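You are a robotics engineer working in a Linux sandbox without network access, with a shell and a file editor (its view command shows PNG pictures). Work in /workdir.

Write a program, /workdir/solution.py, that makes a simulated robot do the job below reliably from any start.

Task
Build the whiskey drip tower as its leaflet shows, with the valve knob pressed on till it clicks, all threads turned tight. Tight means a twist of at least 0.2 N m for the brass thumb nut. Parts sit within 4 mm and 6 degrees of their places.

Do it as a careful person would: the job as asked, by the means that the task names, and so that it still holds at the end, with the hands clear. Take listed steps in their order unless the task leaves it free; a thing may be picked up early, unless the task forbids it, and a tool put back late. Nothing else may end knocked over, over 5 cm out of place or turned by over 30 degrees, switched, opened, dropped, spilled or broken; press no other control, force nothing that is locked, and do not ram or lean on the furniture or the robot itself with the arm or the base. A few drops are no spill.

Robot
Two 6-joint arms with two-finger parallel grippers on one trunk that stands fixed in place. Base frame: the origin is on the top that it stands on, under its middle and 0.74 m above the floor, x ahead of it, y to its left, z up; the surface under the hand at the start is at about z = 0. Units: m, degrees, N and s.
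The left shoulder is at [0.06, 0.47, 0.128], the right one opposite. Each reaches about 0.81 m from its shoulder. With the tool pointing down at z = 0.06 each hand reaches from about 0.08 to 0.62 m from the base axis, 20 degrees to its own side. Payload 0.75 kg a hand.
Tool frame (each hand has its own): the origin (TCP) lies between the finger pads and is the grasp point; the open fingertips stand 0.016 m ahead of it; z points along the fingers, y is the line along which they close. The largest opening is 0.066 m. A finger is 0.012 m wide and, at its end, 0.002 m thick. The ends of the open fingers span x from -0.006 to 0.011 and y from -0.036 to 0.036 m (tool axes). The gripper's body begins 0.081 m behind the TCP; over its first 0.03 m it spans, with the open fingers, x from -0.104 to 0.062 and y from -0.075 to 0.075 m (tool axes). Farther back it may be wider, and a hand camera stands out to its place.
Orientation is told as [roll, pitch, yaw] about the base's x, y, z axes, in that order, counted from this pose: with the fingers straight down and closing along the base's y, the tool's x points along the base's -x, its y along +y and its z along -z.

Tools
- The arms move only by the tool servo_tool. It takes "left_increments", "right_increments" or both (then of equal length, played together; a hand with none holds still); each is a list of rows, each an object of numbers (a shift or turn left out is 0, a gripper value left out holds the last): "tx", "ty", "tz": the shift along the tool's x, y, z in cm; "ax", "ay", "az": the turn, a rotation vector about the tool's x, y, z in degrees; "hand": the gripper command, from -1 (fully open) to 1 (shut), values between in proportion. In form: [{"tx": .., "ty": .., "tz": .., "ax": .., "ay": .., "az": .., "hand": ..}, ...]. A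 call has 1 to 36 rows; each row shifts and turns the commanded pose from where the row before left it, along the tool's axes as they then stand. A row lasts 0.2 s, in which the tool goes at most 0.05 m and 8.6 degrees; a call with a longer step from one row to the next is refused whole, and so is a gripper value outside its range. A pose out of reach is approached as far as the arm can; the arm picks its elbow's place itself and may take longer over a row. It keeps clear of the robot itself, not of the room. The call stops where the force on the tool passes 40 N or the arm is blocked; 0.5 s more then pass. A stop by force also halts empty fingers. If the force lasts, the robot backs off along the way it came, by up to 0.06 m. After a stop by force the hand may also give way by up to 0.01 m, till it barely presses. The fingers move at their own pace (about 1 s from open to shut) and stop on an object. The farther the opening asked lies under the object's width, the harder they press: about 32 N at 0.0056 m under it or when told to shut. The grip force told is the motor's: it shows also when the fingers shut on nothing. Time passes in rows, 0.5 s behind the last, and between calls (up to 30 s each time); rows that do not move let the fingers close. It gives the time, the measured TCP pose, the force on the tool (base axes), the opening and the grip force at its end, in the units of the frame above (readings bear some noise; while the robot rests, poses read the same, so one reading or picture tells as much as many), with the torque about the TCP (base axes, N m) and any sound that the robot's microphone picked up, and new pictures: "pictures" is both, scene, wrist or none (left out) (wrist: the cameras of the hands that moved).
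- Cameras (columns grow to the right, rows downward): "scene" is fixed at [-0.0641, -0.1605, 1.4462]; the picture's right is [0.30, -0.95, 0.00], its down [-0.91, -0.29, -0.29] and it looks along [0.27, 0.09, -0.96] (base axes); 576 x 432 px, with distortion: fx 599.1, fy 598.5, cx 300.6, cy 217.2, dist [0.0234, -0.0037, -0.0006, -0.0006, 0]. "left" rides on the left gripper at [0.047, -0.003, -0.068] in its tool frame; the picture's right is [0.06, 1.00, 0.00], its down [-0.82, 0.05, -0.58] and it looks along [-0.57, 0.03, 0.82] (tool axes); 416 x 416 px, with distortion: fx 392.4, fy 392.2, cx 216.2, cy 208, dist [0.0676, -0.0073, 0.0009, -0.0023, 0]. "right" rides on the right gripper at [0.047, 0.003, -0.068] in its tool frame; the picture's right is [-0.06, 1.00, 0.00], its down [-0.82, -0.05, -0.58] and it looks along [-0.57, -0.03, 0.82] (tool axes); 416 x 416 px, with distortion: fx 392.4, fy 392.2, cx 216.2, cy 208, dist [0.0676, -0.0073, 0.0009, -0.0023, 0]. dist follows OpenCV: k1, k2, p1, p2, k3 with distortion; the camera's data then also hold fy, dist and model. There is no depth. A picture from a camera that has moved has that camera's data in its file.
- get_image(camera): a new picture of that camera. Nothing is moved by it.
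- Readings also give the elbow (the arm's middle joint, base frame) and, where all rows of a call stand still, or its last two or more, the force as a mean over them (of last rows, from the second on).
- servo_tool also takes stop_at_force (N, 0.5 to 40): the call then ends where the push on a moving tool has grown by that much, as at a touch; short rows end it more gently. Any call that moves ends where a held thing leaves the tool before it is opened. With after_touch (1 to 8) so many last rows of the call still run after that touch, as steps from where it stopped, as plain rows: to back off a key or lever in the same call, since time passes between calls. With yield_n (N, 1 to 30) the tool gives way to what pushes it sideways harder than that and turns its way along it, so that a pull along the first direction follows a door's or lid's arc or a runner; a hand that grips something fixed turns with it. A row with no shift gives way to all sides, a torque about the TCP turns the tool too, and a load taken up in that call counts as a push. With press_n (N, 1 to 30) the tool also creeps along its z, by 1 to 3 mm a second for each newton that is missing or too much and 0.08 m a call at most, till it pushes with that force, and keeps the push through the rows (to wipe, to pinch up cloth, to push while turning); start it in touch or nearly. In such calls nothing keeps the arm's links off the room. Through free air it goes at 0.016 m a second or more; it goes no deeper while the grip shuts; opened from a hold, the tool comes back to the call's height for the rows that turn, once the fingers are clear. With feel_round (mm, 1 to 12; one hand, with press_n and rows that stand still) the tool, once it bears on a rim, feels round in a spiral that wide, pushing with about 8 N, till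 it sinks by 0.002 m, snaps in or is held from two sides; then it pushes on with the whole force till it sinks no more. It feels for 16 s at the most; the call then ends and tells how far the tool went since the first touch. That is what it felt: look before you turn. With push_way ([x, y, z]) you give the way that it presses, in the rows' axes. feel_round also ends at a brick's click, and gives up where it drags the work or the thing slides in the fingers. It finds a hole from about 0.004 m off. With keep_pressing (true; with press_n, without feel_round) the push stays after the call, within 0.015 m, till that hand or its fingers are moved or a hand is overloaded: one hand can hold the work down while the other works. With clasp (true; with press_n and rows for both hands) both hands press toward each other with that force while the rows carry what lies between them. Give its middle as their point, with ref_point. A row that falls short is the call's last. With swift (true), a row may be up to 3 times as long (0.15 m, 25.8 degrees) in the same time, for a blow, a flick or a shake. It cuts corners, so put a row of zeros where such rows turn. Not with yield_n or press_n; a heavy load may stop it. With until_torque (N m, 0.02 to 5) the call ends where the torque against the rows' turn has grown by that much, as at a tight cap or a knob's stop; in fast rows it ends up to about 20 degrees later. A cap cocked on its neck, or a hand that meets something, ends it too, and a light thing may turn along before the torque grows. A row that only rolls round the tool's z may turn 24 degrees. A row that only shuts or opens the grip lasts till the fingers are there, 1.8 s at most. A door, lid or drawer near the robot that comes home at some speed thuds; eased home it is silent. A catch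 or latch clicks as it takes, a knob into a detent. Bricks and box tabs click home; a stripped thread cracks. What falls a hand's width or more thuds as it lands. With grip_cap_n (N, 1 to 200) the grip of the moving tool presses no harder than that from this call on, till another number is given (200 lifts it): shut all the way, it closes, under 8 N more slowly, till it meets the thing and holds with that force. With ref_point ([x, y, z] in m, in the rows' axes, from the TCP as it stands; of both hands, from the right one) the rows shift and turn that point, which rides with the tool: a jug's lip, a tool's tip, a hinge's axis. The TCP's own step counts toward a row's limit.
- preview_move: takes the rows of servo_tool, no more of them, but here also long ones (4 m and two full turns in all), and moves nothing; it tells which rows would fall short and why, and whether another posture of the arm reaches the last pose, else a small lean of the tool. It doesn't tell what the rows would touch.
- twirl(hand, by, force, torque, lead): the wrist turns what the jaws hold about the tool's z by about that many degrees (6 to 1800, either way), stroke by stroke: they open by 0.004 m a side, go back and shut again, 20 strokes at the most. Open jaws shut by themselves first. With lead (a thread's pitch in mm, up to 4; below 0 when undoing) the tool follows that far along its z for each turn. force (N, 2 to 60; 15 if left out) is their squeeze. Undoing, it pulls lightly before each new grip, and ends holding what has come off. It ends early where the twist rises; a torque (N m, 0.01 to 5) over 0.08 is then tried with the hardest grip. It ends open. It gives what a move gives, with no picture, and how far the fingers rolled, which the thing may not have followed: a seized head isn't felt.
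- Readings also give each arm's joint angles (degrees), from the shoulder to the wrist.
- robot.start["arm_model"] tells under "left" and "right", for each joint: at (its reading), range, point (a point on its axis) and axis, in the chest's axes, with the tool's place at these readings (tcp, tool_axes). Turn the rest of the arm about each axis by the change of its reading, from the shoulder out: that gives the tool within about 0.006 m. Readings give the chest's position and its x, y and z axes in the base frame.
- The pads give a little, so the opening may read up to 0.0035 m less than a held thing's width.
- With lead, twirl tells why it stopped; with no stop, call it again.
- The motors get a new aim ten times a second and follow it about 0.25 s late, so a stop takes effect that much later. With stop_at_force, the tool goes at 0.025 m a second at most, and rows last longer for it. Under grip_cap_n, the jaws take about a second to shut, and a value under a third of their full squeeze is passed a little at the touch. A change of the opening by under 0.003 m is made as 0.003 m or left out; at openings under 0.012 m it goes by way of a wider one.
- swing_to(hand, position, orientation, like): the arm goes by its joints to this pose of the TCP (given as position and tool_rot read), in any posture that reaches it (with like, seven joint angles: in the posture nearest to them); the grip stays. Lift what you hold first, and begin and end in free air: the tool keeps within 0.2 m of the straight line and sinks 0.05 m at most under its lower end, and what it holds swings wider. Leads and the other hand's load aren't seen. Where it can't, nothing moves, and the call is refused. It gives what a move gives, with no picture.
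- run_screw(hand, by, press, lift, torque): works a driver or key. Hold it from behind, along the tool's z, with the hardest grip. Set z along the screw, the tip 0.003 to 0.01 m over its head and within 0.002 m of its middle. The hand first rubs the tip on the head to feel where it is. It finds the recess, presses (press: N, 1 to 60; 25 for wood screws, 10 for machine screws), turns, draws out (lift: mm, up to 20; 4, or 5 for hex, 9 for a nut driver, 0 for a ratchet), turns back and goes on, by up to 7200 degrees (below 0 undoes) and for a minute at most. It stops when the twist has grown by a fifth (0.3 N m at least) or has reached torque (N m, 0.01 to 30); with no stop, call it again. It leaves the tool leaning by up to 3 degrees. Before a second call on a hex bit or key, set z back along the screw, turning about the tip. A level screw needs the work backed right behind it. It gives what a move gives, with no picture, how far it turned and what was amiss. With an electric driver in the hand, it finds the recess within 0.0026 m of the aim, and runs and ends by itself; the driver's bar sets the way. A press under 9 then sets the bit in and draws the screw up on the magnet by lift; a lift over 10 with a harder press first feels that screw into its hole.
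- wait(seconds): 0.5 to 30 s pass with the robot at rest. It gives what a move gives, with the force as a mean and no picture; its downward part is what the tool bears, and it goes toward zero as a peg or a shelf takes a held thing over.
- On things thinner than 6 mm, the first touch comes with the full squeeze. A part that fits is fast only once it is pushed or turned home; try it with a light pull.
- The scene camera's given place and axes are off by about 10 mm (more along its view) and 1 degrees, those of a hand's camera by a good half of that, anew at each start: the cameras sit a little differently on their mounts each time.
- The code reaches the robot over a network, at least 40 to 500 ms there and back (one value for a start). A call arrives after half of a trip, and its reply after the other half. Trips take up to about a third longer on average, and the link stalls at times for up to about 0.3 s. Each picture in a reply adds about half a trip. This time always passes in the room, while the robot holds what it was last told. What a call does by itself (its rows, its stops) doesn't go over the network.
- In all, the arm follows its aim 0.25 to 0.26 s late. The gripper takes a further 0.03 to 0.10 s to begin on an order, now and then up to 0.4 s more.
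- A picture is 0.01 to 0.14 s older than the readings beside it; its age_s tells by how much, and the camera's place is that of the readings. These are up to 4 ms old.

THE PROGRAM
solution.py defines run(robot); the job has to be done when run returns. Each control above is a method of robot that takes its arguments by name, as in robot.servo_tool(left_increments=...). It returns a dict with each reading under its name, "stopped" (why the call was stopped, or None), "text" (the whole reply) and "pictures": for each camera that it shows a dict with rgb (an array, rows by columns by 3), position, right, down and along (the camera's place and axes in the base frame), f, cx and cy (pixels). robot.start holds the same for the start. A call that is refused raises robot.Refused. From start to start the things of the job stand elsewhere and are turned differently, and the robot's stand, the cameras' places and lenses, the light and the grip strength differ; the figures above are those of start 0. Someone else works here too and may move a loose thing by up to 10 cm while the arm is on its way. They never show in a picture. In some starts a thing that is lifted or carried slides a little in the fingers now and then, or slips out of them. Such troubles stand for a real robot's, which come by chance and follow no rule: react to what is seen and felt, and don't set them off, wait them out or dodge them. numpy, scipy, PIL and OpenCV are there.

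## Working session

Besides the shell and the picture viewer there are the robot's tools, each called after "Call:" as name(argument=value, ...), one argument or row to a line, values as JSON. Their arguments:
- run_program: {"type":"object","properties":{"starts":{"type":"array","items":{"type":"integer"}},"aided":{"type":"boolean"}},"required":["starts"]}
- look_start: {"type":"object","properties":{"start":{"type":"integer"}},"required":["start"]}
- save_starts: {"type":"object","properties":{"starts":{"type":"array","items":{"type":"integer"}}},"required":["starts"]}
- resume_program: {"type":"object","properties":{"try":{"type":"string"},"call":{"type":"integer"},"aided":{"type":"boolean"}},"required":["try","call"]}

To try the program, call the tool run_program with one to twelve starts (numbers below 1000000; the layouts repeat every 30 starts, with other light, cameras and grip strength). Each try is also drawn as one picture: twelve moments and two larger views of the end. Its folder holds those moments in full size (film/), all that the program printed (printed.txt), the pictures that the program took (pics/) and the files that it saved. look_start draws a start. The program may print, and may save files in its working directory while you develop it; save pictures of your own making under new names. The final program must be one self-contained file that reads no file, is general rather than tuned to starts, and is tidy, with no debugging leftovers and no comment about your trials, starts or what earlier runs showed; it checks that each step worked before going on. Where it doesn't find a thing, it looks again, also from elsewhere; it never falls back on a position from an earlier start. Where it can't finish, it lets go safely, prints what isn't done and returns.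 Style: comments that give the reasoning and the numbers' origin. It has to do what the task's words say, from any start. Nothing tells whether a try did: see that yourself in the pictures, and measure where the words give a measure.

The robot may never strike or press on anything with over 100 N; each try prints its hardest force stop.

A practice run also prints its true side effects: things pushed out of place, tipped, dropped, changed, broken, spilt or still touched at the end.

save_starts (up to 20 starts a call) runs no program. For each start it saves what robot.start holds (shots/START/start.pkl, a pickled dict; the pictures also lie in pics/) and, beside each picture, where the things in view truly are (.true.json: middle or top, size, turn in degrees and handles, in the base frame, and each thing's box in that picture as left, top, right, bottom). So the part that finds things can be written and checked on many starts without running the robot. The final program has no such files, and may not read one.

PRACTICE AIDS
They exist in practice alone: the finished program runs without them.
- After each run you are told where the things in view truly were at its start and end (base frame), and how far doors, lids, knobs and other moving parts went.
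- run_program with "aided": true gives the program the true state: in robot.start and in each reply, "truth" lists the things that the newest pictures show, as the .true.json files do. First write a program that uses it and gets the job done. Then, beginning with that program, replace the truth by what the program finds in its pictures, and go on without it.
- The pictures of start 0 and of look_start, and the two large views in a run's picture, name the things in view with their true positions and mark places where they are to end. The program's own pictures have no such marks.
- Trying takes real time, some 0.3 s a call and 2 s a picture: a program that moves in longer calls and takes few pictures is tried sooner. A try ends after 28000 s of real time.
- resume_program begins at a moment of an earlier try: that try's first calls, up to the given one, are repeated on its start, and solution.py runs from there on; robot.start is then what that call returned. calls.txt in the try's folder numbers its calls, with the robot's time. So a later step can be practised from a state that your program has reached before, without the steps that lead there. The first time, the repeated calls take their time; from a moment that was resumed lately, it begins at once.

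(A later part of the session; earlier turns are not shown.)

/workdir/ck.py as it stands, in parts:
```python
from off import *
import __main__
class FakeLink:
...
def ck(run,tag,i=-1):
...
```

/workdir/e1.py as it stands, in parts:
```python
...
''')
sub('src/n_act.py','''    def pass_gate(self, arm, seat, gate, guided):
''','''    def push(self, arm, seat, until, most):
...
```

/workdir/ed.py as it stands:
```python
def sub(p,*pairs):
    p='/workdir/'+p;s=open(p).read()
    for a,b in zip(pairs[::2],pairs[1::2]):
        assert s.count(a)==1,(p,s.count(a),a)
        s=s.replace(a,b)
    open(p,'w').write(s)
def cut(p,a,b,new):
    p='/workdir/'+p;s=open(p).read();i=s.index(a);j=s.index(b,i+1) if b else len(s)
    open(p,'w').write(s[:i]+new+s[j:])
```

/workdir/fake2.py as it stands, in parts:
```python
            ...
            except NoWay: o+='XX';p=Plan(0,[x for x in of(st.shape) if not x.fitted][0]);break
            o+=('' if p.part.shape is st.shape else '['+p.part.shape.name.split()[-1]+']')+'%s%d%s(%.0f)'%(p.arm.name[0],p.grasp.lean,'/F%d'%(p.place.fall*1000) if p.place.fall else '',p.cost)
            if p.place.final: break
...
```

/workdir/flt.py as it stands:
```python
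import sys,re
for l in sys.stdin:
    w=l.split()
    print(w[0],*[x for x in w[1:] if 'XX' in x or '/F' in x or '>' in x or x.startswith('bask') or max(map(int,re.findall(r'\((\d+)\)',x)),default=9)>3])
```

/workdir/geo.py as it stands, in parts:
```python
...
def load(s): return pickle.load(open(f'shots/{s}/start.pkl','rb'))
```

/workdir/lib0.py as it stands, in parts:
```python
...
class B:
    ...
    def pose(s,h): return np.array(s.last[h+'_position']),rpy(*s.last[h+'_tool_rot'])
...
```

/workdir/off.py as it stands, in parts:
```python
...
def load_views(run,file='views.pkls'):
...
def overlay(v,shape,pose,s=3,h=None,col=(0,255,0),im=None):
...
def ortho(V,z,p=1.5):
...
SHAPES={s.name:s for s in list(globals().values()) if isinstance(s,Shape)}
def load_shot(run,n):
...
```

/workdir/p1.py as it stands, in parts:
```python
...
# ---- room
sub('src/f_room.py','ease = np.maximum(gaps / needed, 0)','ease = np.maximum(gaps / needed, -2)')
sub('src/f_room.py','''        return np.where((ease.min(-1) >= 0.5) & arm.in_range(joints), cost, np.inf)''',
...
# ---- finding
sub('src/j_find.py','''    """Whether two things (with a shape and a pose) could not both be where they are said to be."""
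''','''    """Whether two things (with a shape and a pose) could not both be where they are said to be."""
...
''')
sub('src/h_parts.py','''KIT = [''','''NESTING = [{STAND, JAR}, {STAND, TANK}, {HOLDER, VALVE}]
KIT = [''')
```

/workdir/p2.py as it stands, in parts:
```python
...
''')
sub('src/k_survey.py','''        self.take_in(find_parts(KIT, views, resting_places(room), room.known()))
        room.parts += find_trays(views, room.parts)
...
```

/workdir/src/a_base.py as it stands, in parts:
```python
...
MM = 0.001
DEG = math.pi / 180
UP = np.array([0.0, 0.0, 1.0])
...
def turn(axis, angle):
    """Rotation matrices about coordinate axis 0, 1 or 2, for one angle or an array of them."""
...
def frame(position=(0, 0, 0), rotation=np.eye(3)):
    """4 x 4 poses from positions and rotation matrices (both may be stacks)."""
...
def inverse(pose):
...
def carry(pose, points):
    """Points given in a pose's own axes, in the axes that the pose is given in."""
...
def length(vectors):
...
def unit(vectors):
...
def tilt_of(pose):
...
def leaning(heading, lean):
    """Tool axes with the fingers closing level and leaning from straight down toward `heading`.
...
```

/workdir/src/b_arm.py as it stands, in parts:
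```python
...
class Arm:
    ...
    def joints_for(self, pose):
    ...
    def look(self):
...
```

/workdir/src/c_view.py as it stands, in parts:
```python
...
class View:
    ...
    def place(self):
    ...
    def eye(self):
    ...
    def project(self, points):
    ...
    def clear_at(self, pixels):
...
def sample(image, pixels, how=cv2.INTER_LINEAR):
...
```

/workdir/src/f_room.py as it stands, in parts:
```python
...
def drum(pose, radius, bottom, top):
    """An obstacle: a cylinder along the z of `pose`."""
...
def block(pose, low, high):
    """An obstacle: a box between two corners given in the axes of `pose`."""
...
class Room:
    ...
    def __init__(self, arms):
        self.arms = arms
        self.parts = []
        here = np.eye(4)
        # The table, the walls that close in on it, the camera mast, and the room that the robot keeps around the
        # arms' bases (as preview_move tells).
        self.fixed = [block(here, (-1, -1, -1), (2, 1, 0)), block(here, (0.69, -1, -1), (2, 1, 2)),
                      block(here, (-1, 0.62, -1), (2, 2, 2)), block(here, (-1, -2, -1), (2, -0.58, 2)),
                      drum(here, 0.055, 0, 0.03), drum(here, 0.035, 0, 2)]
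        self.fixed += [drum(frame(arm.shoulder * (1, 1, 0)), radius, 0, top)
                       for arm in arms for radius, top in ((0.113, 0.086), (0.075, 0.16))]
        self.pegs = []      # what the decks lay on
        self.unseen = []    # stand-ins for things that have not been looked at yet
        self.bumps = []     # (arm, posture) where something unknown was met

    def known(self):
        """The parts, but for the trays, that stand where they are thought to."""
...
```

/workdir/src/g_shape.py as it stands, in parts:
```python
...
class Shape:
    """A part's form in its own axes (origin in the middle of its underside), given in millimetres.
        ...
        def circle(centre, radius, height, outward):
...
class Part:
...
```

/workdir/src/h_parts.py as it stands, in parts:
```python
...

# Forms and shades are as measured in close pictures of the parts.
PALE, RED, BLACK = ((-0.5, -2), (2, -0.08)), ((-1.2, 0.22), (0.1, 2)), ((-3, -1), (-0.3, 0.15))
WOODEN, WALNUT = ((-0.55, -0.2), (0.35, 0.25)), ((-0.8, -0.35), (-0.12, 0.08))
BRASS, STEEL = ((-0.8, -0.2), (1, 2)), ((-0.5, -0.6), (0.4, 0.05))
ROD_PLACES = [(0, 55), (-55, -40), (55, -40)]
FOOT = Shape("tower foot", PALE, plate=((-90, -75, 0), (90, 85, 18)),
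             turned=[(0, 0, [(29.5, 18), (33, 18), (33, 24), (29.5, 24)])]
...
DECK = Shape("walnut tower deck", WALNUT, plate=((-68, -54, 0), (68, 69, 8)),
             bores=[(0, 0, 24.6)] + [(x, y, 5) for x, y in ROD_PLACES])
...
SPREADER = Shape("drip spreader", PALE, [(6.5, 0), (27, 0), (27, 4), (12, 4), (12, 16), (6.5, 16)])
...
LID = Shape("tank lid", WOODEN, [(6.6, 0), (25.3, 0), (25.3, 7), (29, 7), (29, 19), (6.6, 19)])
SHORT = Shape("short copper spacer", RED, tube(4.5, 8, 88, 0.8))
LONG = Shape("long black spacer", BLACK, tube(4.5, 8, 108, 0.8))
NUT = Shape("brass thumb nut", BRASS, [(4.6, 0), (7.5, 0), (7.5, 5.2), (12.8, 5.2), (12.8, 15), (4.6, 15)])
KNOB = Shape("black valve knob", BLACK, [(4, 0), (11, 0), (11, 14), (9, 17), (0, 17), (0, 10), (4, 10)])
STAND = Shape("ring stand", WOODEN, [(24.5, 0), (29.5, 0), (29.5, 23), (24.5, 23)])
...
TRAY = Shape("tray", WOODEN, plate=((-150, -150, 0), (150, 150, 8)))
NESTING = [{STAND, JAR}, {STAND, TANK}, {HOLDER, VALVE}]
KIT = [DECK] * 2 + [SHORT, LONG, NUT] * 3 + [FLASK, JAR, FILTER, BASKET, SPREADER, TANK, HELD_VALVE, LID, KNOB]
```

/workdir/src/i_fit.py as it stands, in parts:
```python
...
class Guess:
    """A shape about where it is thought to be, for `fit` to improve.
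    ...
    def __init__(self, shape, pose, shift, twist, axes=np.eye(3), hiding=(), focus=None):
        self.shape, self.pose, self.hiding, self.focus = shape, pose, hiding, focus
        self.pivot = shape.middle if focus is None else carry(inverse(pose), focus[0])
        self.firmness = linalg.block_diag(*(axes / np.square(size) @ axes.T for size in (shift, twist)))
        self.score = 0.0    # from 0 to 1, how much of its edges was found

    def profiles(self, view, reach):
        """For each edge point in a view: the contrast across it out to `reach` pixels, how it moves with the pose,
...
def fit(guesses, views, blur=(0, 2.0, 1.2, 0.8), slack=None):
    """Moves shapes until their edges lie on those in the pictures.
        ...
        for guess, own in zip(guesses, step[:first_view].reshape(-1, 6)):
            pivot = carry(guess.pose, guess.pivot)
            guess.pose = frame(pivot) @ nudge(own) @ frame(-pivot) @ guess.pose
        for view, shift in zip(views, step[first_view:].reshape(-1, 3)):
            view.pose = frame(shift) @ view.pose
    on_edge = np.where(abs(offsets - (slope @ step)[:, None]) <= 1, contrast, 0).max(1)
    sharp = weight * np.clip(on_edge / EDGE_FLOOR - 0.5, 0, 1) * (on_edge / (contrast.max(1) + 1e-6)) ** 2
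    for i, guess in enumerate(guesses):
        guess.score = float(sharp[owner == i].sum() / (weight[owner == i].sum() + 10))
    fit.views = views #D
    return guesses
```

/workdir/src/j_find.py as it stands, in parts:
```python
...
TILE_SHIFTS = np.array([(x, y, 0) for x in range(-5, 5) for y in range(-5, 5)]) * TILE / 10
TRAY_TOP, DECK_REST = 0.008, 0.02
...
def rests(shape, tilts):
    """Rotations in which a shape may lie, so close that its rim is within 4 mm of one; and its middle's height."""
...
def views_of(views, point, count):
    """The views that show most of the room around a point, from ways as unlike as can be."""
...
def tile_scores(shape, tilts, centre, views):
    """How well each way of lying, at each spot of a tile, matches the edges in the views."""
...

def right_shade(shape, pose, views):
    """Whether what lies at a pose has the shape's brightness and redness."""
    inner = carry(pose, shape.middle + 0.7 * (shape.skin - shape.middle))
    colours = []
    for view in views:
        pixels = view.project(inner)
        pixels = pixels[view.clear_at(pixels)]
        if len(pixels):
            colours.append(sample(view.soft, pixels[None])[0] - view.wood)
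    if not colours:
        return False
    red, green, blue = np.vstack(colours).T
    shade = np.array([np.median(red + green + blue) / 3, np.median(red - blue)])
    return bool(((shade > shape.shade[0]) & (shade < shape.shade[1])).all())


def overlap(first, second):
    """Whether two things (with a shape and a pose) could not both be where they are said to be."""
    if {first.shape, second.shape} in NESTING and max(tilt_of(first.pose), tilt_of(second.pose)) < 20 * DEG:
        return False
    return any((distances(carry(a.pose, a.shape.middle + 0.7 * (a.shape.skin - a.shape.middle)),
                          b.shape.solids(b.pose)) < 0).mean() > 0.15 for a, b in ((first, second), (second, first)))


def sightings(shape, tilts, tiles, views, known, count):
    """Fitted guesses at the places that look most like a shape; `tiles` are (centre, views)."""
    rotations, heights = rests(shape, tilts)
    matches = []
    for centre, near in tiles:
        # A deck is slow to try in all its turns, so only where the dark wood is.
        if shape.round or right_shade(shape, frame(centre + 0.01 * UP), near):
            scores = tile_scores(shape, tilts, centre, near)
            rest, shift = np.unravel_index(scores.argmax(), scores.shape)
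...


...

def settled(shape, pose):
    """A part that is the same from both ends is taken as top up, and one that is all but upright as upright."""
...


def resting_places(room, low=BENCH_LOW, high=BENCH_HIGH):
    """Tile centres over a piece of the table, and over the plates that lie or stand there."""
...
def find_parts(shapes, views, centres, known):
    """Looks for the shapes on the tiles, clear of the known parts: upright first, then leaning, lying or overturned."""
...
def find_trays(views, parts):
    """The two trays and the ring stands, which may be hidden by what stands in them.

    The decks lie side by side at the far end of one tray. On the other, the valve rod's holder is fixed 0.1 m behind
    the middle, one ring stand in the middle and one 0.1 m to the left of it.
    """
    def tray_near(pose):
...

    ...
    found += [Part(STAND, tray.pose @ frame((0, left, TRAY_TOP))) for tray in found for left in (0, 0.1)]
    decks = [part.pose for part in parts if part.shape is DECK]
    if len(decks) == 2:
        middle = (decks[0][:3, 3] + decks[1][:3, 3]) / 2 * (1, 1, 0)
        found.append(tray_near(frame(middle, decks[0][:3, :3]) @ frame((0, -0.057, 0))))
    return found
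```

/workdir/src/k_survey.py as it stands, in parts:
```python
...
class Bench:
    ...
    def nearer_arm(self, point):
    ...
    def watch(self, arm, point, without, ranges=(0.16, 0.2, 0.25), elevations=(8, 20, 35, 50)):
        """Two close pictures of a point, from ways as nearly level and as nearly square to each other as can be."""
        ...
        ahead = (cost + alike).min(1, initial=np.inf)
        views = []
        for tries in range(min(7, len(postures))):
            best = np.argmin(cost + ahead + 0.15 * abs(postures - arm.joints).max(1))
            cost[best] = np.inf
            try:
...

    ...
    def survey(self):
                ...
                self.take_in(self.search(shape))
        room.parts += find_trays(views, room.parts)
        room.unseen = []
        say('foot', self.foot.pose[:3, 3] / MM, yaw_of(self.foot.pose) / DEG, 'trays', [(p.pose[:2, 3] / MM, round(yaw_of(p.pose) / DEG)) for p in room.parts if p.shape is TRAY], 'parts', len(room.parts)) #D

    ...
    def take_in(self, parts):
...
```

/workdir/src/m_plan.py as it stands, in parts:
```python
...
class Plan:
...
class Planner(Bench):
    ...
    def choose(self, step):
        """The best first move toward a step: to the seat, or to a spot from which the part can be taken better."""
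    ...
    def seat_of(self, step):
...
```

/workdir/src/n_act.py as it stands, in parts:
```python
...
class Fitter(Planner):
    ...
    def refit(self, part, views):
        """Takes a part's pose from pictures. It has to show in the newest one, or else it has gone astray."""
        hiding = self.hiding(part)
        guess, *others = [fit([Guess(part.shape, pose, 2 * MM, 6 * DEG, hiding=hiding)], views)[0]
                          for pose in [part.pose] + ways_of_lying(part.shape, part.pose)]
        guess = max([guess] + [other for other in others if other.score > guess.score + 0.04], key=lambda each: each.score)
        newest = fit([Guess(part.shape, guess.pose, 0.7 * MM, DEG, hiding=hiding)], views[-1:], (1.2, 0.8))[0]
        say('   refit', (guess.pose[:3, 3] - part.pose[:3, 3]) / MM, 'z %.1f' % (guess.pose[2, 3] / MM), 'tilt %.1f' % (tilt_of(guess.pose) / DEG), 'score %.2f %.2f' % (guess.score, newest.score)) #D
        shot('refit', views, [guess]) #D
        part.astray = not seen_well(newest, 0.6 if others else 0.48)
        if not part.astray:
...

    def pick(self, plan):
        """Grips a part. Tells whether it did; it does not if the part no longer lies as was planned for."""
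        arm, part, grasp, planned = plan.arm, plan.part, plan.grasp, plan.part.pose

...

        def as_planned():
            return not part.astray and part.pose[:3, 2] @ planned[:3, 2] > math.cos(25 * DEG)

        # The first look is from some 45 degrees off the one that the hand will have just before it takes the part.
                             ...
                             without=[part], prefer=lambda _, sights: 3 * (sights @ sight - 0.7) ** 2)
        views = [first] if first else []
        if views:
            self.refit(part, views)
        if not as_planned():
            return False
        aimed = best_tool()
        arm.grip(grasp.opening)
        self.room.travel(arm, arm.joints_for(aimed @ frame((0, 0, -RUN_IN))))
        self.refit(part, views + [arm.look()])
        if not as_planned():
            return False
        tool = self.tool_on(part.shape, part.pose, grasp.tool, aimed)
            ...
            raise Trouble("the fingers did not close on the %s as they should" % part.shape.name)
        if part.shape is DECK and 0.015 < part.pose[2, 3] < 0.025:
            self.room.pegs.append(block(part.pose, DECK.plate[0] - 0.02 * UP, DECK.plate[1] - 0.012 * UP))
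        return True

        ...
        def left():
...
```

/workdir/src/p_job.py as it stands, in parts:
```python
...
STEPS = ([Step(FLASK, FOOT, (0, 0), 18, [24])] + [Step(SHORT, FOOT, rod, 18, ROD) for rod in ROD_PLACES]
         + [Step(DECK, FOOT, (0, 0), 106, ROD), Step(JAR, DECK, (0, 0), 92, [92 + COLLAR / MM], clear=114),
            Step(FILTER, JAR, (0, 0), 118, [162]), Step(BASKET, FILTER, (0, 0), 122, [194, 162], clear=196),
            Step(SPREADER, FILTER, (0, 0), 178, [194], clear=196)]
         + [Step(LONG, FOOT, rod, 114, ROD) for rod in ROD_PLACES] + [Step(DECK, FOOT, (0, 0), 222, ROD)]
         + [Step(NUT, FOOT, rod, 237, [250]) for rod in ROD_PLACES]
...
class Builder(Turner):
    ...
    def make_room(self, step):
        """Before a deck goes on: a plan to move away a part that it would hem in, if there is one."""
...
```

```bash
cd /workdir && cat > t46.py <<'EOF'
from ck import *
ims=[]
r='046_start124'
b,_=ck(r,'trouble',-1)
arms,V=load_views('runs/'+r,'later.pkl')
T=[p for p in b.room.parts if p.shape is TRAY][-1]
b0,_=ck(r,'done',0)
for p in b0.room.parts:
    if p.shape in(DECK,SHORT,LONG): print(p.shape.name,carry(inverse(T.pose),p.pose[:3,3])/MM)
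for z in(20,28):
    x,y=np.meshgrid(np.arange(-150,150,.6),np.arange(-150,150,.6));P=carry(T.pose,np.stack([x,y,0*x+z],-1)*MM);acc=0;w=0
    for v in V:
        uv=v.project(P);m=v.clear_at(uv)*unit(v.eye-P)[...,2]**2
        acc=acc+m[...,None]*sample(v.rgb,uv)[...,::-1];w=w+m
    im=(acc/(w[...,None]+1e-9)).astype(np.uint8)
    for yy in range(-100,101,50):
        for xx in range(-100,101,50): cv2.circle(im,(int((xx+150)/.6),int((yy+150)/.6)),2,(255,0,0),-1)
    ims.append(im)
arms,V=load_views('runs/041_start102');im=ortho(V,12,1.3)[60:560,50:600]
cv2.imwrite('v/a.png',np.hstack(ims+[im]))
EOF
python3 t46.py; grep 'found brass' runs/041_start102/log.txt
```

```text
long black spacer [ 90.43 -65.36   7.91]
short copper spacer [  65.49 -115.15    8.22]
long black spacer [ -9.26 -65.15   9.4 ]
walnut tower deck [76.85 59.59 20.08]
short copper spacer [ 115.39 -115.48    7.99]
short copper spacer [  15.77 -115.32    8.46]
long black spacer [ 40.38 -65.3    8.02]
walnut tower deck [-75.1   60.19  19.38]
   found brass thumb nut [319.96 154.8    7.63] tilt 1 score 0.68
   found brass thumb nut [133.83 275.84   1.97] tilt 6 score 0.68
   found brass thumb nut [507.24 311.56  10.59] tilt 74 score 0.50
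```

View /workdir/v/a.png

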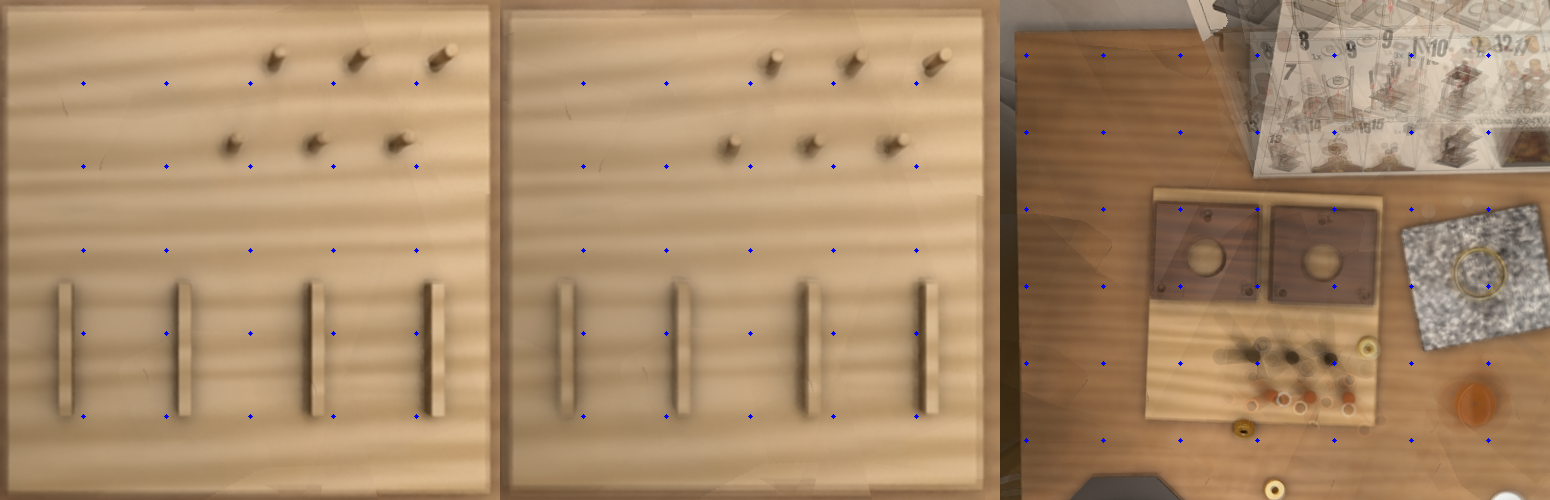

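```bash
cd /workdir && sed -n 1,60p src/g_shape.py | grep -n "shade" ; cat > e2.py <<'EOF'
from ed import *
cut('src/j_find.py','def right_shade','def overlap','''def showing(shape, pose, views):
    """The views in which what lies at a pose has the shape's shade; in the others it is hidden, or not there."""
    inner, found = carry(pose, shape.middle + 0.7 * (shape.skin - shape.middle)), []
    for view in views:
        pixels = view.project(inner)
        pixels = pixels[view.clear_at(pixels)]
        if len(pixels):
            red, green, blue = (sample(view.soft, pixels[None])[0] - view.wood).T
            shade = np.median([(red + green + blue) / 3, red - blue, green - (red + blue) / 2], 1)
            if ((shade > shape.shade[0]) & (shade < shape.shade[1])).all():
                found.append(view)
    return found


''')
cut('src/j_find.py','def sightings','def settled','''def best_match(shape, tilts, centre, views):
    """The score and the pose of the best way of lying on a tile."""
    rotations, heights = rests(shape, tilts)
    scores = tile_scores(shape, tilts, centre, views)
    rest, shift = np.unravel_index(scores.argmax(), scores.shape)
    middle = centre + TILE_SHIFTS[shift] + heights[rest] * UP
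    return scores.max(), frame(middle, rotations[rest]) @ frame(-shape.middle)


def best_lie(shape, pose, views, shift, hiding=()):
    """Fits a shape. A stubby one looks much alike from all sides, so it is also tried in its other ways of lying."""
    def tried(start, blur):
        return fit([Guess(shape, start, shift, 8 * DEG if shape.round else (DEG, DEG, 4 * DEG), hiding=hiding)],
                   views, blur)[0]

    best = tried(pose, (0, 2, 1.2, 0.8))
    if shape in STUBBY and best.score < 0.7:
        tipped = turn(2, np.arange(12)[:, None] * 30 * DEG) @ turn(1, np.array([30, 60, 90]) * DEG)
        rotations = [np.eye(3), turn(0, math.pi), *tipped.reshape(-1, 3, 3)]
        others = [tried(start, (0, 2, 1.2)) for start in frame(carry(pose, shape.middle), rotations) @ frame(-shape.middle)]
        others = [tried(other.pose, (2, 1.2, 0.8)) for other in sorted(others, key=lambda guess: -guess.score)[:6]]
        other = max(others, key=lambda guess: guess.score)
        return other if other.score > best.score + 0.03 else best
    return best


def sightings(shape, tilts, tiles, views, known, count):
    """Fitted guesses at the places that look most like a shape; `tiles` are (centre, views)."""
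    # A deck is slow to try in all its turns, so only where the dark wood is.
    matches = [(*best_match(shape, tilts, centre, near), centre) for centre, near in tiles
               if shape.round or len(showing(shape, frame(centre + 0.01 * UP), near)) > 1]
    guesses = []
    for score, pose, centre in sorted(matches, key=lambda match: -match[0])[:100]:
        middle = carry(pose, shape.middle)
        if len(guesses) == count or score < 0.14:
            break
        if any(length(middle - carry(other.pose, shape.middle)) < 0.015 for other in guesses):
            continue
        near = views_of(views, middle, 8)
        shown = showing(shape, pose, near)[:6]
        if len(shown) >= max(2, len(near) / 3) and not any(overlap(Part(shape, pose), part) for part in known):
            score, pose = best_match(shape, tilts, np.r_[middle[:2], centre[2]], shown)
            guesses.append(best_lie(shape, pose, shown, 3 * MM))
            guesses[-1].score = (guesses[-1].score + score) / 2
    return guesses


''')
sub('src/h_parts.py','''# Forms and shades are as measured in close pictures of the parts.
PALE, RED, BLACK = ((-0.5, -2), (2, -0.08)), ((-1.2, 0.22), (0.1, 2)), ((-3, -1), (-0.3, 0.15))
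WOODEN, WALNUT = ((-0.55, -0.2), (0.35, 0.25)), ((-0.8, -0.35), (-0.12, 0.08))
BRASS, STEEL = ((-0.8, -0.2), (1, 2)), ((-0.5, -0.6), (0.4, 0.05))
''','''# Forms and shades are as measured in close pictures of the parts.
PALE, RED = ((-0.5, -2, -1), (2, -0.08, 0.07)), ((-1.2, 0.22, -1), (0.1, 2, 0.08))
BLACK, GREY = ((-3, -1, -1), (-0.3, 0.15, 0.07)), ((-3, -1, -1), (-0.25, -0.22, 0.03))
WOODEN, WALNUT = ((-0.55, -0.2, -1), (0.35, 0.25, 0.07)), ((-0.8, -0.35, -1), (-0.12, 0.08, 0.07))
BRASS, STEEL = ((-0.9, -0.4, 0.07), (1, 2, 1)), ((-0.5, -0.6, -1), (0.4, 0.05, 0.07))
''','KNOB = Shape("black valve knob", BLACK','KNOB = Shape("black valve knob", GREY','NESTING = ','STUBBY = (NUT, KNOB, LID, SPREADER)\nNESTING = ')
EOF
PYTHONPATH=. python3 e2.py; cat > t47.py <<'EOF'
from ck import *
out={}
for r in sys.argv[2:]:
    b,_=ck(r,'done',0);arms,V=load_views('runs/'+r);old=b.room.parts;b.room.parts=[b.foot];t=time.time()
    if r[:3]=='040':
        for a in b.arms: x=arms[a.name];x.offset,x.base,x.mount=a.offset,a.base,a.mount
        for v in V: v.place()
    import off;L=[];off.say=lambda *a:L.append(a)
    F=find_parts(KIT+[STAND]*2,V,resting_places(b.room),b.room.known())
    miss=collections.Counter(KIT)-collections.Counter(p.shape for p in F);o=''
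    for p,l in zip(F,L):
        d=min([length(q.middle-p.middle) for q in old if q.shape is p.shape],default=0);s=float(l[-1].split()[-1])
        if d>2.5*MM and p.shape is not STAND or s<.56 or tilt_of(p.pose)>20*DEG: o+=' | %s %s t%.0f s%.2f d%.0f'%(p.shape.name.split()[-1],(p.middle/MM).round(),tilt_of(p.pose)/DEG,s,d/MM)
    print(r,'%.0fs'%(time.time()-t),[m.name for m in miss],o,flush=True);out[r]=[(p.shape.name,p.pose) for p in F]
pickle.dump(out,open(sys.argv[1],'wb'))
EOF
(python3 t47.py f1.pkl 046_start115 046_start117 046_start118 &  python3 t47.py f2.pkl 046_start124 041_start102 041_start105; wait)
```

```text
10:    flat piece, and `bores` lists (x, y, radius) of the holes through it. `shade` gives the least and the
16:    def __init__(self, name, shade, outline=None, turned=(), plate=None, bores=(), glassy=False):
17:        self.name, self.shade, self.glassy = name, np.array(shade), glassy
046_start124 48s []  | nut [638. 272.   7.] t10 s0.61 d258
046_start115 51s []  | knob [ 488. -102.   10.] t90 s0.66 d1 | holder [ 494. -270.   53.] t0 s0.50 d0
041_start102 45s []  | basket [ 338. -481.   30.] t0 s0.61 d3 | nut [215. 318.   7.] t8 s0.58 d90 | jar [ 447. -172.   43.] t0 s0.53 d0
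046_start117 47s []  | nut [243. 389.  12.] t56 s0.56 d5 | tank [ 451. -195.   49.] t0 s0.55 d0
041_start105 49s ['brass thumb nut']  | flask [ 303. -245.   43.] t0 s0.55 d0 | jar [ 654. -338.   35.] t0 s0.55 d0
046_start118 47s []  | flask [ 325. -264.   43.] t0 s0.53 d0
```

```bash
cd /workdir && export OMP_NUM_THREADS=1 OPENBLAS_NUM_THREADS=1; (python3 t47.py f3.pkl 046_start114 046_start116 046_start119 046_start123 046_start134 046_start135 046_start136 046_start142 041_start96 &  python3 t47.py f4.pkl 041_start101 041_start104 041_start106 041_start108 041_start109 041_start110 041_start111 041_start112 041_start113; wait)
```

```text
041_start101 30s []  | nut [196. 339.   6.] t0 s0.62 d6
046_start114 31s []  | jar [ 399. -351.   43.] t0 s0.53 d0
046_start116 30s [] 
041_start104 40s []  | jar [ 420. -473.   35.] t0 s0.46 d1
046_start119 29s []  | jar [ 527. -413.   43.] t0 s0.52 d0
041_start106 30s []  | spreader [ 228. -454.   -2.] t175 s0.67 d10
046_start123 40s []  | tank [ 403. -224.   51.] t0 s0.50 d0
041_start108 31s [] 
046_start134 28s [] 
041_start109 37s []  | tank [ 609. -348.   40.] t0 s0.55 d0 | jar [ 333. -212.   43.] t0 s0.48 d0
046_start135 31s []  | flask [ 303. -245.   43.] t0 s0.54 d0 | nut [ 43. 327.  12.] t23 s0.71 d1
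041_start110 38s []  | flask [ 376. -398.   43.] t0 s0.53 d0 | jar [ 568. -246.   32.] t41 s0.47 d0
046_start136 30s []  | flask [ 260. -222.   43.] t0 s0.52 d0
041_start111 32s [] 
046_start142 31s []  | flask [ 204. -160.   43.] t0 s0.55 d0
041_start112 29s []  | flask [ 204. -160.   43.] t0 s0.54 d0
041_start96 42s []  | holder [ 492. -270.   54.] t0 s0.55 d0 | jar [ 299. -439.   36.] t0 s0.53 d0 | tank [ 505. -335.   36.] t90 s0.44 d0
041_start113 30s []  | flask [ 256. -187.   43.] t0 s0.53 d0
```

```bash
cd /workdir && sed -n 8,15p src/g_shape.py; cat > e3.py <<'EOF'
from ed import *
cut('src/j_find.py','def best_lie','def sightings','''def best_lie(shape, pose, views, shift, hiding=()):
    """Fits a shape. A stubby one looks much alike from all sides, so it is also tried in its other ways of lying."""
    def tried(start, blur):
        return fit([Guess(shape, start, shift, 8 * DEG if shape.round else (DEG, DEG, 4 * DEG), hiding=hiding)],
                   views, blur)[0]

    def merit(guess):
        # A way of lying that accounts for more edges is the likelier one, unless it reaches into the table.
        sunk = max(-carry(guess.pose, shape.skin)[:, 2].min() - 2 * MM, 0) * (len(views) > 1)
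        return guess.score + 0.2 * math.log(guess.hits + 1) - 0.02 * sunk / MM

    best = tried(pose, (0, 2, 1.2, 0.8))
    if shape not in STUBBY:
        return best
    rotations = [np.eye(3), turn(0, math.pi)]
    if best.score < 0.7 or 20 * DEG < tilt_of(best.pose) < 160 * DEG:
        rotations += [turn(2, way * DEG) @ turn(1, tilt * DEG) for way in range(0, 360, 30) for tilt in (30, 60, 90)]
    others = [tried(start, (0, 2, 1.2)) for start in frame(carry(pose, shape.middle), rotations) @ frame(-shape.middle)]
    other = max((tried(other.pose, (2, 1.2, 0.8)) for other in sorted(others, key=merit)[-6:]), key=merit)
    return other if merit(other) > merit(best) + 0.04 else best


''')
sub('src/i_fit.py','''how much of its edges was found
''','''how much of its edges was found
        self.hits = 0.0     # and how many edge points that makes
''','''        guess.score = float(sharp[owner == i].sum() / (weight[owner == i].sum() + 10))
''','''        guess.hits = float(sharp[owner == i].sum())
        guess.score = guess.hits / float(weight[owner == i].sum() + 10)
''')
EOF
PYTHONPATH=. python3 e3.py; cat > t48.py <<'EOF'
from ck import *
import off
rows=[]
for r in sys.argv[2:]:
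    b,_=ck(r,'done',0);ar,V=load_views('runs/'+r,'later.pkl') if r[:3]=='046' else (None,None)
    for tag in dict.fromkeys(v.tag for v in V):
        W=[v for v in V if v.tag==tag];sh=SHAPES[' '.join(tag.split()[1:-1])];T=float(tag.split()[-1])
        fs=sorted((float(f.split('_')[-1][:-4]),f.split('/')[-1].split('_')[1]) for f in glob.glob('runs/%s/ck_*'%r));k=[x for x in fs if x[0]<T][-1]
        b,_=ck(r,k[1],[x for x in fs if x[1]==k[1]].index(k))
        c=np.mean([v.eye+v.pose[:3,2]*(v.eye[2]-.1)/-v.pose[2,2] for v in W],0)
        known=[p for p in b.room.known() if p.fitted or p.shape is not sh];L=[];off.say=lambda *a:L.append(a);t=time.time()
        F=find_parts([sh],W,resting_places(b.room,c[:2]-.15,c[:2]+.16),known)
        print(r,tag,c[:2],[(l[2],l[3]) for l in L],'%.0fs'%(time.time()-t),flush=True)
        for p in F:
            if sh in STUBBY: rows.append(np.hstack([overlay(v,sh,p.pose,3,180) for v in (views_of(W,p.middle,4)*4)[:4]]))
cv2.imwrite(sys.argv[1],np.vstack(rows))
EOF
export OMP_NUM_THREADS=1 OPENBLAS_NUM_THREADS=1; (python3 t48.py v/a.png 046_start114 046_start118 046_start123 046_start124 046_start134 046_start136 046_start142 & python3 t47.py f1.pkl 041_start106 041_start102 046_start117 046_start115; wait); grep -h found runs/046_start{114,123,136}/log.txt | grep -E 'nut|lid' | cut -c1-90
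```

```text
    `turned` lists (x, y, outline) of round pieces; an outline is a closed loop of (radius, height) that
    runs outward along the underside, up the outside and back. `plate` is (low corner, high corner) of a
    flat piece, and `bores` lists (x, y, radius) of the holes through it. `shade` gives the least and the
    greatest (brightness, redness) that it shows, in log colours counted from those of the table.
    """

    GRAIN = 0.25 * MM

046_start114 search brass thumb nut 1531 [0.21 0.14] [(array([227.88,  37.54,   2.12]), 'tilt 12 score 0.74')] 0s
046_start118 search catch flask 286 [ 0.32 -0.26] [(array([ 318.68, -181.35,    7.42]), 'tilt 0 score 0.50')] 1s
046_start118 search walnut tower deck 1657 [0.45 0.22] [(array([447.58, 215.91,  18.68]), 'tilt 0 score 0.74')] 1s
046_start118 search brass thumb nut 1827 [0.15 0.17] [(array([132.33, 167.35,   1.28]), 'tilt 7 score 0.76')] 0s
046_start123 search brass thumb nut 2492 [0.14 0.2 ] [(array([199.93, 134.25,   2.45]), 'tilt 12 score 0.70')] 0s
046_start124 search brass thumb nut 2411 [0.35 0.4 ] [] 1s
046_start124 search brass thumb nut 2459 [0.39 0.45] [] 2s
046_start134 search catch flask 278 [ 0.28 -0.15] [(array([ 309.12, -219.42,    8.59]), 'tilt 1 score 0.61')] 0s
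046_start134 search long black spacer 1234 [0.33 0.2 ] [(array([330.86, 301.7 ,   4.56]), 'tilt 0 score 0.77')] 0s
046_start136 search brass thumb nut 2479 [0.16 0.28] [(array([216.18, 114.38,   1.73]), 'tilt 1 score 0.65')] 0s
046_start136 search brass thumb nut 2575 [ 0.28 -0.19] [(array([ 266.84, -190.32,   19.31]), 'tilt 89 score 0.59')] 1s
046_start136 search tank lid 3178 [ 0.31 -0.31] [(array([ 365.95, -354.9 ,    8.92]), 'tilt 9 score 0.69')] 3s
046_start142 search catch flask 293 [ 0.2  -0.16] [(array([ 204.59, -157.15,    8.16]), 'tilt 1 score 0.60')] 0s
041_start106 28s [] 
041_start102 28s []  | nut [136. 279.   7.] t12 s0.70 d3 | basket [ 338. -481.   30.] t0 s0.61 d3 | nut [215. 318.   7.] t8 s0.58 d90 | jar [ 447. -172.   43.] t0 s0.53 d0
046_start117 30s []  | nut [243. 389.  12.] t56 s0.56 d5 | tank [ 451. -195.   49.] t0 s0.55 d0
046_start115 29s []  | knob [ 488. -102.   10.] t90 s0.66 d1 | holder [ 494. -270.   53.] t0 s0.50 d0
   found brass thumb nut [364.63 316.87   7.2 ] tilt 6 score 0.72
   found brass thumb nut [129.69 310.34  -0.27] tilt 3 score 0.70
   found brass thumb nut [210.79 137.55  -0.55] tilt 1 score 0.67
   found walnut tower deck [452.75 359.96  19.56] tilt 0 score 0.67
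   found tank lid [123.89 -32.31  -1.01] tilt 0 score 0.66
   found walnut tower deck [451.02 207.79  19.68] tilt 0 score 0.66
   found brass thumb nut [228.79  38.1    1.9 ] tilt 11 score 0.75
   found tank lid [ 424.24 -496.67    1.73] tilt 10 score 0.69
   found brass thumb nut [172.57  76.86  -0.24] tilt 3 score 0.68
   found walnut tower deck [452.27 209.62  19.72] tilt 0 score 0.66
   found walnut tower deck [452.94 361.68  19.18] tilt 0 score 0.65
   found brass thumb nut [141.85 204.03  -0.78] tilt 2 score 0.64
   found brass thumb nut [231.84 260.19   0.74] tilt 5 score 0.61
   found brass thumb nut [198.34 134.41   1.44] tilt 4 score 0.69
   found brass thumb nut [277.99  69.85  -0.36] tilt 1 score 0.68
   found brass thumb nut [211.76 325.76  -1.49] tilt 2 score 0.68
   found walnut tower deck [451.63 217.09  19.43] tilt 1 score 0.67
   found walnut tower deck [451.49 369.18  19.17] tilt 0 score 0.66
   found tank lid [ 306.22 -311.97    7.57] tilt 1 score 0.66
   found brass thumb nut [225.78  88.99  -0.37] tilt 2 score 0.64
   found brass thumb nut [216.18 114.46   1.64] tilt 1 score 0.65
   found brass thumb nut [ 273.08 -199.55    6.92] tilt 6 score 0.43
   found tank lid [ 366.45 -352.62    7.37] tilt 3 score 0.69
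```

View /workdir/v/a.png

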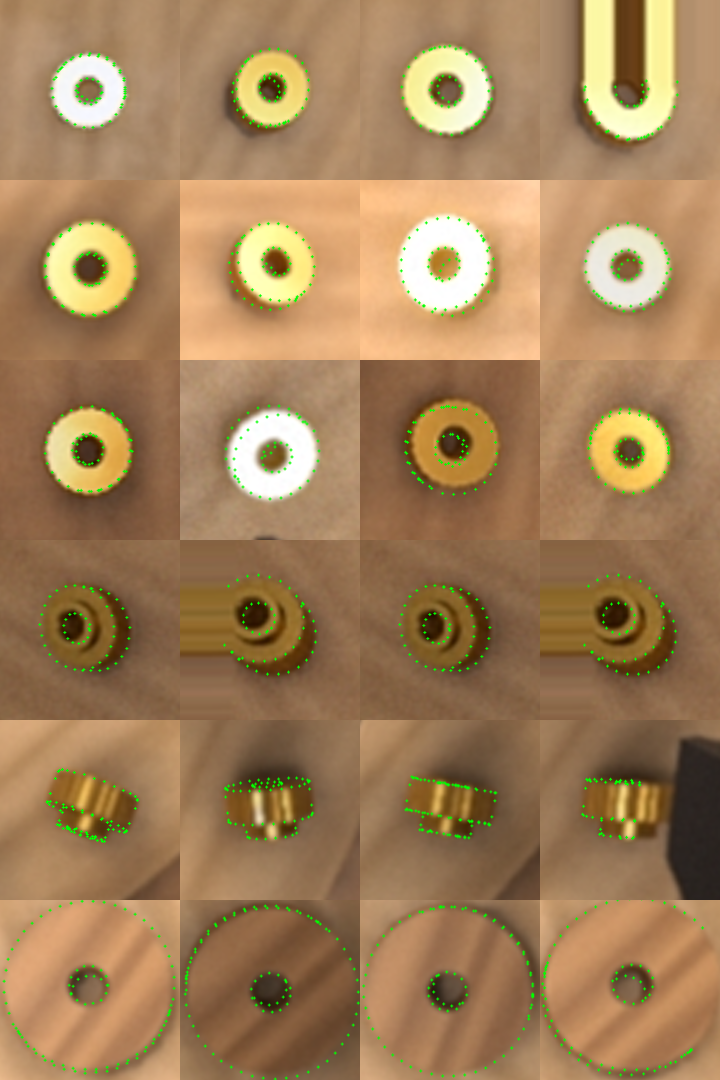

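```bash
cd /workdir && cat > e4.py <<'EOF'
from ed import *
sub('src/g_shape.py','greatest (brightness, redness) that','greatest (brightness, redness, yellowness) that')
cut('src/j_find.py','def showing','def overlap','''def showing(shape, pose, views):
    """The views in which what lies at a pose has the shape's shade; in the others it is hidden, or not there."""
    inner, right, glaring = carry(pose, shape.middle + 0.7 * (shape.skin - shape.middle)), [], []
    for view in views:
        pixels = view.project(inner)
        pixels = pixels[view.clear_at(pixels)]
        if len(pixels):
            red, green, blue = (sample(view.soft, pixels[None])[0] - view.wood).T
            shade = np.median([(red + green + blue) / 3, red - blue, green - (red + blue) / 2], 1)
            if ((shade > shape.shade[0]) & (shade < shape.shade[1])).all():
                right.append(view)
            elif shape is NUT and shade[0] > 0.3:
                glaring.append(view)
    # From straight above, brass mirrors the lamps and shows white.
    return right and right + glaring


''')
sub('src/j_find.py','''    """The two trays and the ring stands, which may be hidden by what stands in them.

    The decks lie side by side at the far end of one tray. On the other, the valve rod's holder is fixed 0.1 m behind
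    the middle, one ring stand in the middle and one 0.1 m to the left of it.
''','''    """The two trays with the ring stands, and obstacles for the rails and pegs; all may be hidden by the parts.

    The decks lie side by side on rails at the far end of one tray, and the spacers stand on its pegs. On the other,
    the valve rod's holder is fixed 0.1 m behind the middle, one ring stand in the middle and one 0.1 m to its left.
''','''    decks = [part.pose for part in parts if part.shape is DECK]
''','''    decks, pegs = [part.pose for part in parts if part.shape is DECK], []
''','''@ frame((0, -0.057, 0))))
    return found
''','''@ frame((0, -0.06, 0))))
        tray = found[-1].pose
        pegs += [block(tray, (x - 0.004, 0.02, 0), (x + 0.004, 0.1, DECK_REST)) for x in (-0.112, -0.04, 0.04, 0.112)]
        pegs += [drum(tray @ frame((x + 0.05 * k, y, 0)), 0.004, 0, 0.03)
                 for x, y in ((0.015, -0.115), (-0.01, -0.065)) for k in range(3)]
    return found, pegs
''')
sub('src/k_survey.py','''        room.parts += find_trays(views, room.parts)
''','''        trays, room.pegs = find_trays(views, room.parts)
        room.parts += trays
''')
sub('src/f_room.py','# what the decks lay on','# what the decks and spacers come on')
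sub('src/n_act.py','''        if part.shape is DECK and 0.015 < part.pose[2, 3] < 0.025:
            self.room.pegs.append(block(part.pose, DECK.plate[0] - 0.02 * UP, DECK.plate[1] - 0.012 * UP))
''','')
cut('src/n_act.py','        guess, *others = [fit(','        newest =','''        guess = best_lie(part.shape, part.pose, views, 2 * MM, hiding)
''')
sub('src/n_act.py','0.6 if others else 0.48','0.6 if part.shape in STUBBY else 0.48','''    def pick(self, plan):
''','''    def study(self, part, views=()):
        """Takes the pose of a part that lies oddly from two more close pictures."""
        arm = self.nearer_arm(part.middle)
        if views := [*views, *self.watch(arm, part.middle, [part], (0.17, 0.22, 0.3), (35, 50, 70))]:
            self.refit(part, views)

    def pick(self, plan):
''','''        def as_planned():
            return not part.astray and part.pose[:3, 2] @ planned[:3, 2] > math.cos(25 * DEG)
''','''        def as_planned(view):
            views.append(view)
            self.refit(part, views)
            if not part.astray and part.pose[:3, 2] @ planned[:3, 2] < math.cos(25 * DEG):
                self.study(part, views)
                return False
            return not part.astray
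''','''        views = [first] if first else []
        if views:
            self.refit(part, views)
        if not as_planned():
            return False
''','''        views = []
        if first and not as_planned(first):
            return False
''','''        self.refit(part, views + [arm.look()])
        if not as_planned():
''','''        if not as_planned(arm.look()):
''')
EOF
PYTHONPATH=. python3 e4.py; grep -n "pegs" src/*.py | cut -c1-150; cat > t49.py <<'EOF'
from ck import *
rows=[];n=0
for r in sys.argv[2:]:
  for d in sorted(glob.glob('runs/'+r+'*')):
    for f in sorted(glob.glob(d+'/dbg/*_refit.jpg')):
        k=int(f.split('/')[-1][:3]);V,G=load_shot(d[5:],k);sh,p=G[0]
        if sh not in STUBBY: continue
        n+=1
        for name,s in(('same',p),('flip',p@frame(2*sh.middle,turn(0,math.pi)))):
            g=best_lie(sh,s,V,2*MM);a=math.acos(np.clip(g.pose[:3,2]@p[:3,2],-1,1))/DEG
            if a>12: print(d[5:],k,name,sh.name,len(V),'tilt %.0f -> %.0f score %.2f'%(tilt_of(p)/DEG,tilt_of(g.pose)/DEG,g.score),flush=True);rows.append(overlay(V[-1],sh,g.pose,2,200))
print(n);rows and cv2.imwrite(sys.argv[1],np.hstack(rows[:8]))
EOF
export OMP_NUM_THREADS=1 OPENBLAS_NUM_THREADS=1; (python3 t49.py v/a.png 046_start11 & python3 t49.py v/b.png 046_start12 046_start13 046_start14 041_start10; wait)
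```

```text
src/f_room.py:92:        self.pegs = []      # what the decks and spacers come on
src/f_room.py:102:        solids = self.fixed + self.pegs
src/j_find.py:228:    """The two trays with the ring stands, and obstacles for the rails and pegs; all may be hidden by the parts.
src/j_find.py:230:    The decks lie side by side on rails at the far end of one tray, and the spacers stand on its pegs. On the other,
src/j_find.py:239:    decks, pegs = [part.pose for part in parts if part.shape is DECK], []
src/j_find.py:244:        pegs += [block(tray, (x - 0.004, 0.02, 0), (x + 0.004, 0.1, DECK_REST)) for x in (-0.112, -0.04, 0.04, 0.112)]
src/j_find.py:245:        pegs += [drum(tray @ frame((x + 0.05 * k, y, 0)), 0.004, 0, 0.03)
src/j_find.py:247:    return found, pegs
src/k_survey.py:173:        trays, room.pegs = find_trays(views, room.parts)
src/m_plan.py:155:        solids = self.room.fixed[1:] + self.room.pegs + [solid for each in others if each.shape is not TRAY
046_start114 171 flip black valve knob 1 tilt 17 -> 90 score 0.64
046_start114 173 same black valve knob 1 tilt 92 -> 38 score 0.70
046_start114 173 flip black valve knob 1 tilt 92 -> 38 score 0.70
046_start124 126 same brass thumb nut 1 tilt 82 -> 83 score 0.02
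046_start124 126 flip brass thumb nut 1 tilt 82 -> 83 score 0.02
046_start124 128 same brass thumb nut 1 tilt 87 -> 67 score 0.52
046_start124 128 flip brass thumb nut 1 tilt 87 -> 67 score 0.52
046_start117 139 same brass thumb nut 1 tilt 94 -> 58 score 0.75
046_start117 139 flip brass thumb nut 1 tilt 94 -> 58 score 0.75
046_start136 130 flip brass thumb nut 1 tilt 178 -> 3 score 0.73
67
041_start102 47 flip drip spreader 1 tilt 0 -> 174 score 0.70
124
```

```bash
cd /workdir && cat > t50.py <<'EOF'
from ck import *
import os
def fresh(r):
    b,_=ck(r,'done',0);b.room.parts=[b.foot];f='cache/%s.pkl'%r;os.makedirs('cache',exist_ok=True)
    if not os.path.exists(f):
        arms,V=load_views('runs/'+r)
        if r[:3]=='040':
            for a in b.arms: x=arms[a.name];x.offset,x.base,x.mount=a.offset,a.base,a.mount
            for v in V: v.place()
        F=find_parts(KIT+[STAND]*2,V,resting_places(b.room),b.room.known());b.take_in([p for p in F if p.shape is not STAND])
        T,pegs=find_trays(V,b.room.parts);pickle.dump(([(p.shape.name,p.pose) for p in b.room.parts[1:]+T],pegs),open(f,'wb'))
    P,b.room.pegs=pickle.load(open(f,'rb'));b.room.parts=[b.foot]+[Part(SHAPES[n],p) for n,p in P]
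    for a in b.arms: a.aim=a.joints_for(frame((0.33, -0.41 * a.side, 0.33), leaning(math.pi, -10 * DEG)))
    return b
def plan_all(b,steps=STEPS):
    o=''
    for st in steps:
        o+=' %s:'%st.shape.name.split()[-1][:4]
        loose=[x for x in b.room.parts if x.shape is st.shape and not x.fitted]
        if not loose: o+='XXnone';continue
        for _ in range(6):
            try: p=b.make_room(st) or b.choose(st)
            except NoWay: o+=('XX%st%.0f'%((loose[0].pose[:3,3]/MM).round(),tilt_of(loose[0].pose)/DEG)).replace(' ','');p=Plan(0,loose[0]);break
            o+=('' if p.part.shape is st.shape else '['+p.part.shape.name.split()[-1]+']')+'%s%d%s(%.0f)'%(p.arm.name[0],p.grasp.lean,'/F%d'%(p.place.fall*1000) if p.place.fall else '',p.cost)
            if p.place.final: break
            p.part.pose=p.place.pose;o+='>'
        else: o+='XXloop';p=Plan(0,loose[0])
        p.part.pose=b.seat_of(st);p.part.fitted=True
    return o
if __name__=='__main__':
    for r in sys.argv[1:]:
        r=r.replace('_','_start');print(r,plan_all(fresh(r)),flush=True)
EOF
export OMP_NUM_THREADS=1 OPENBLAS_NUM_THREADS=1; sed -i "s/ or x.startswith('bask')//" flt.py; (python3 t50.py 046_115 046_117 046_124 046_114 046_135| python3 flt.py & python3 t50.py 041_102 041_101 041_96 041_110 041_105 | python3 flt.py; wait)
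```

```text
041_start102 deck:l31(3)>l-38(1)
041_start101
041_start96
041_start110
041_start105 deck:l-24(5)>r44(2)
046_start115 knob:XX[488.-111.11.]t90
046_start117
046_start124
046_start114
046_start135 deck:l-24(5)>r44(2)
```

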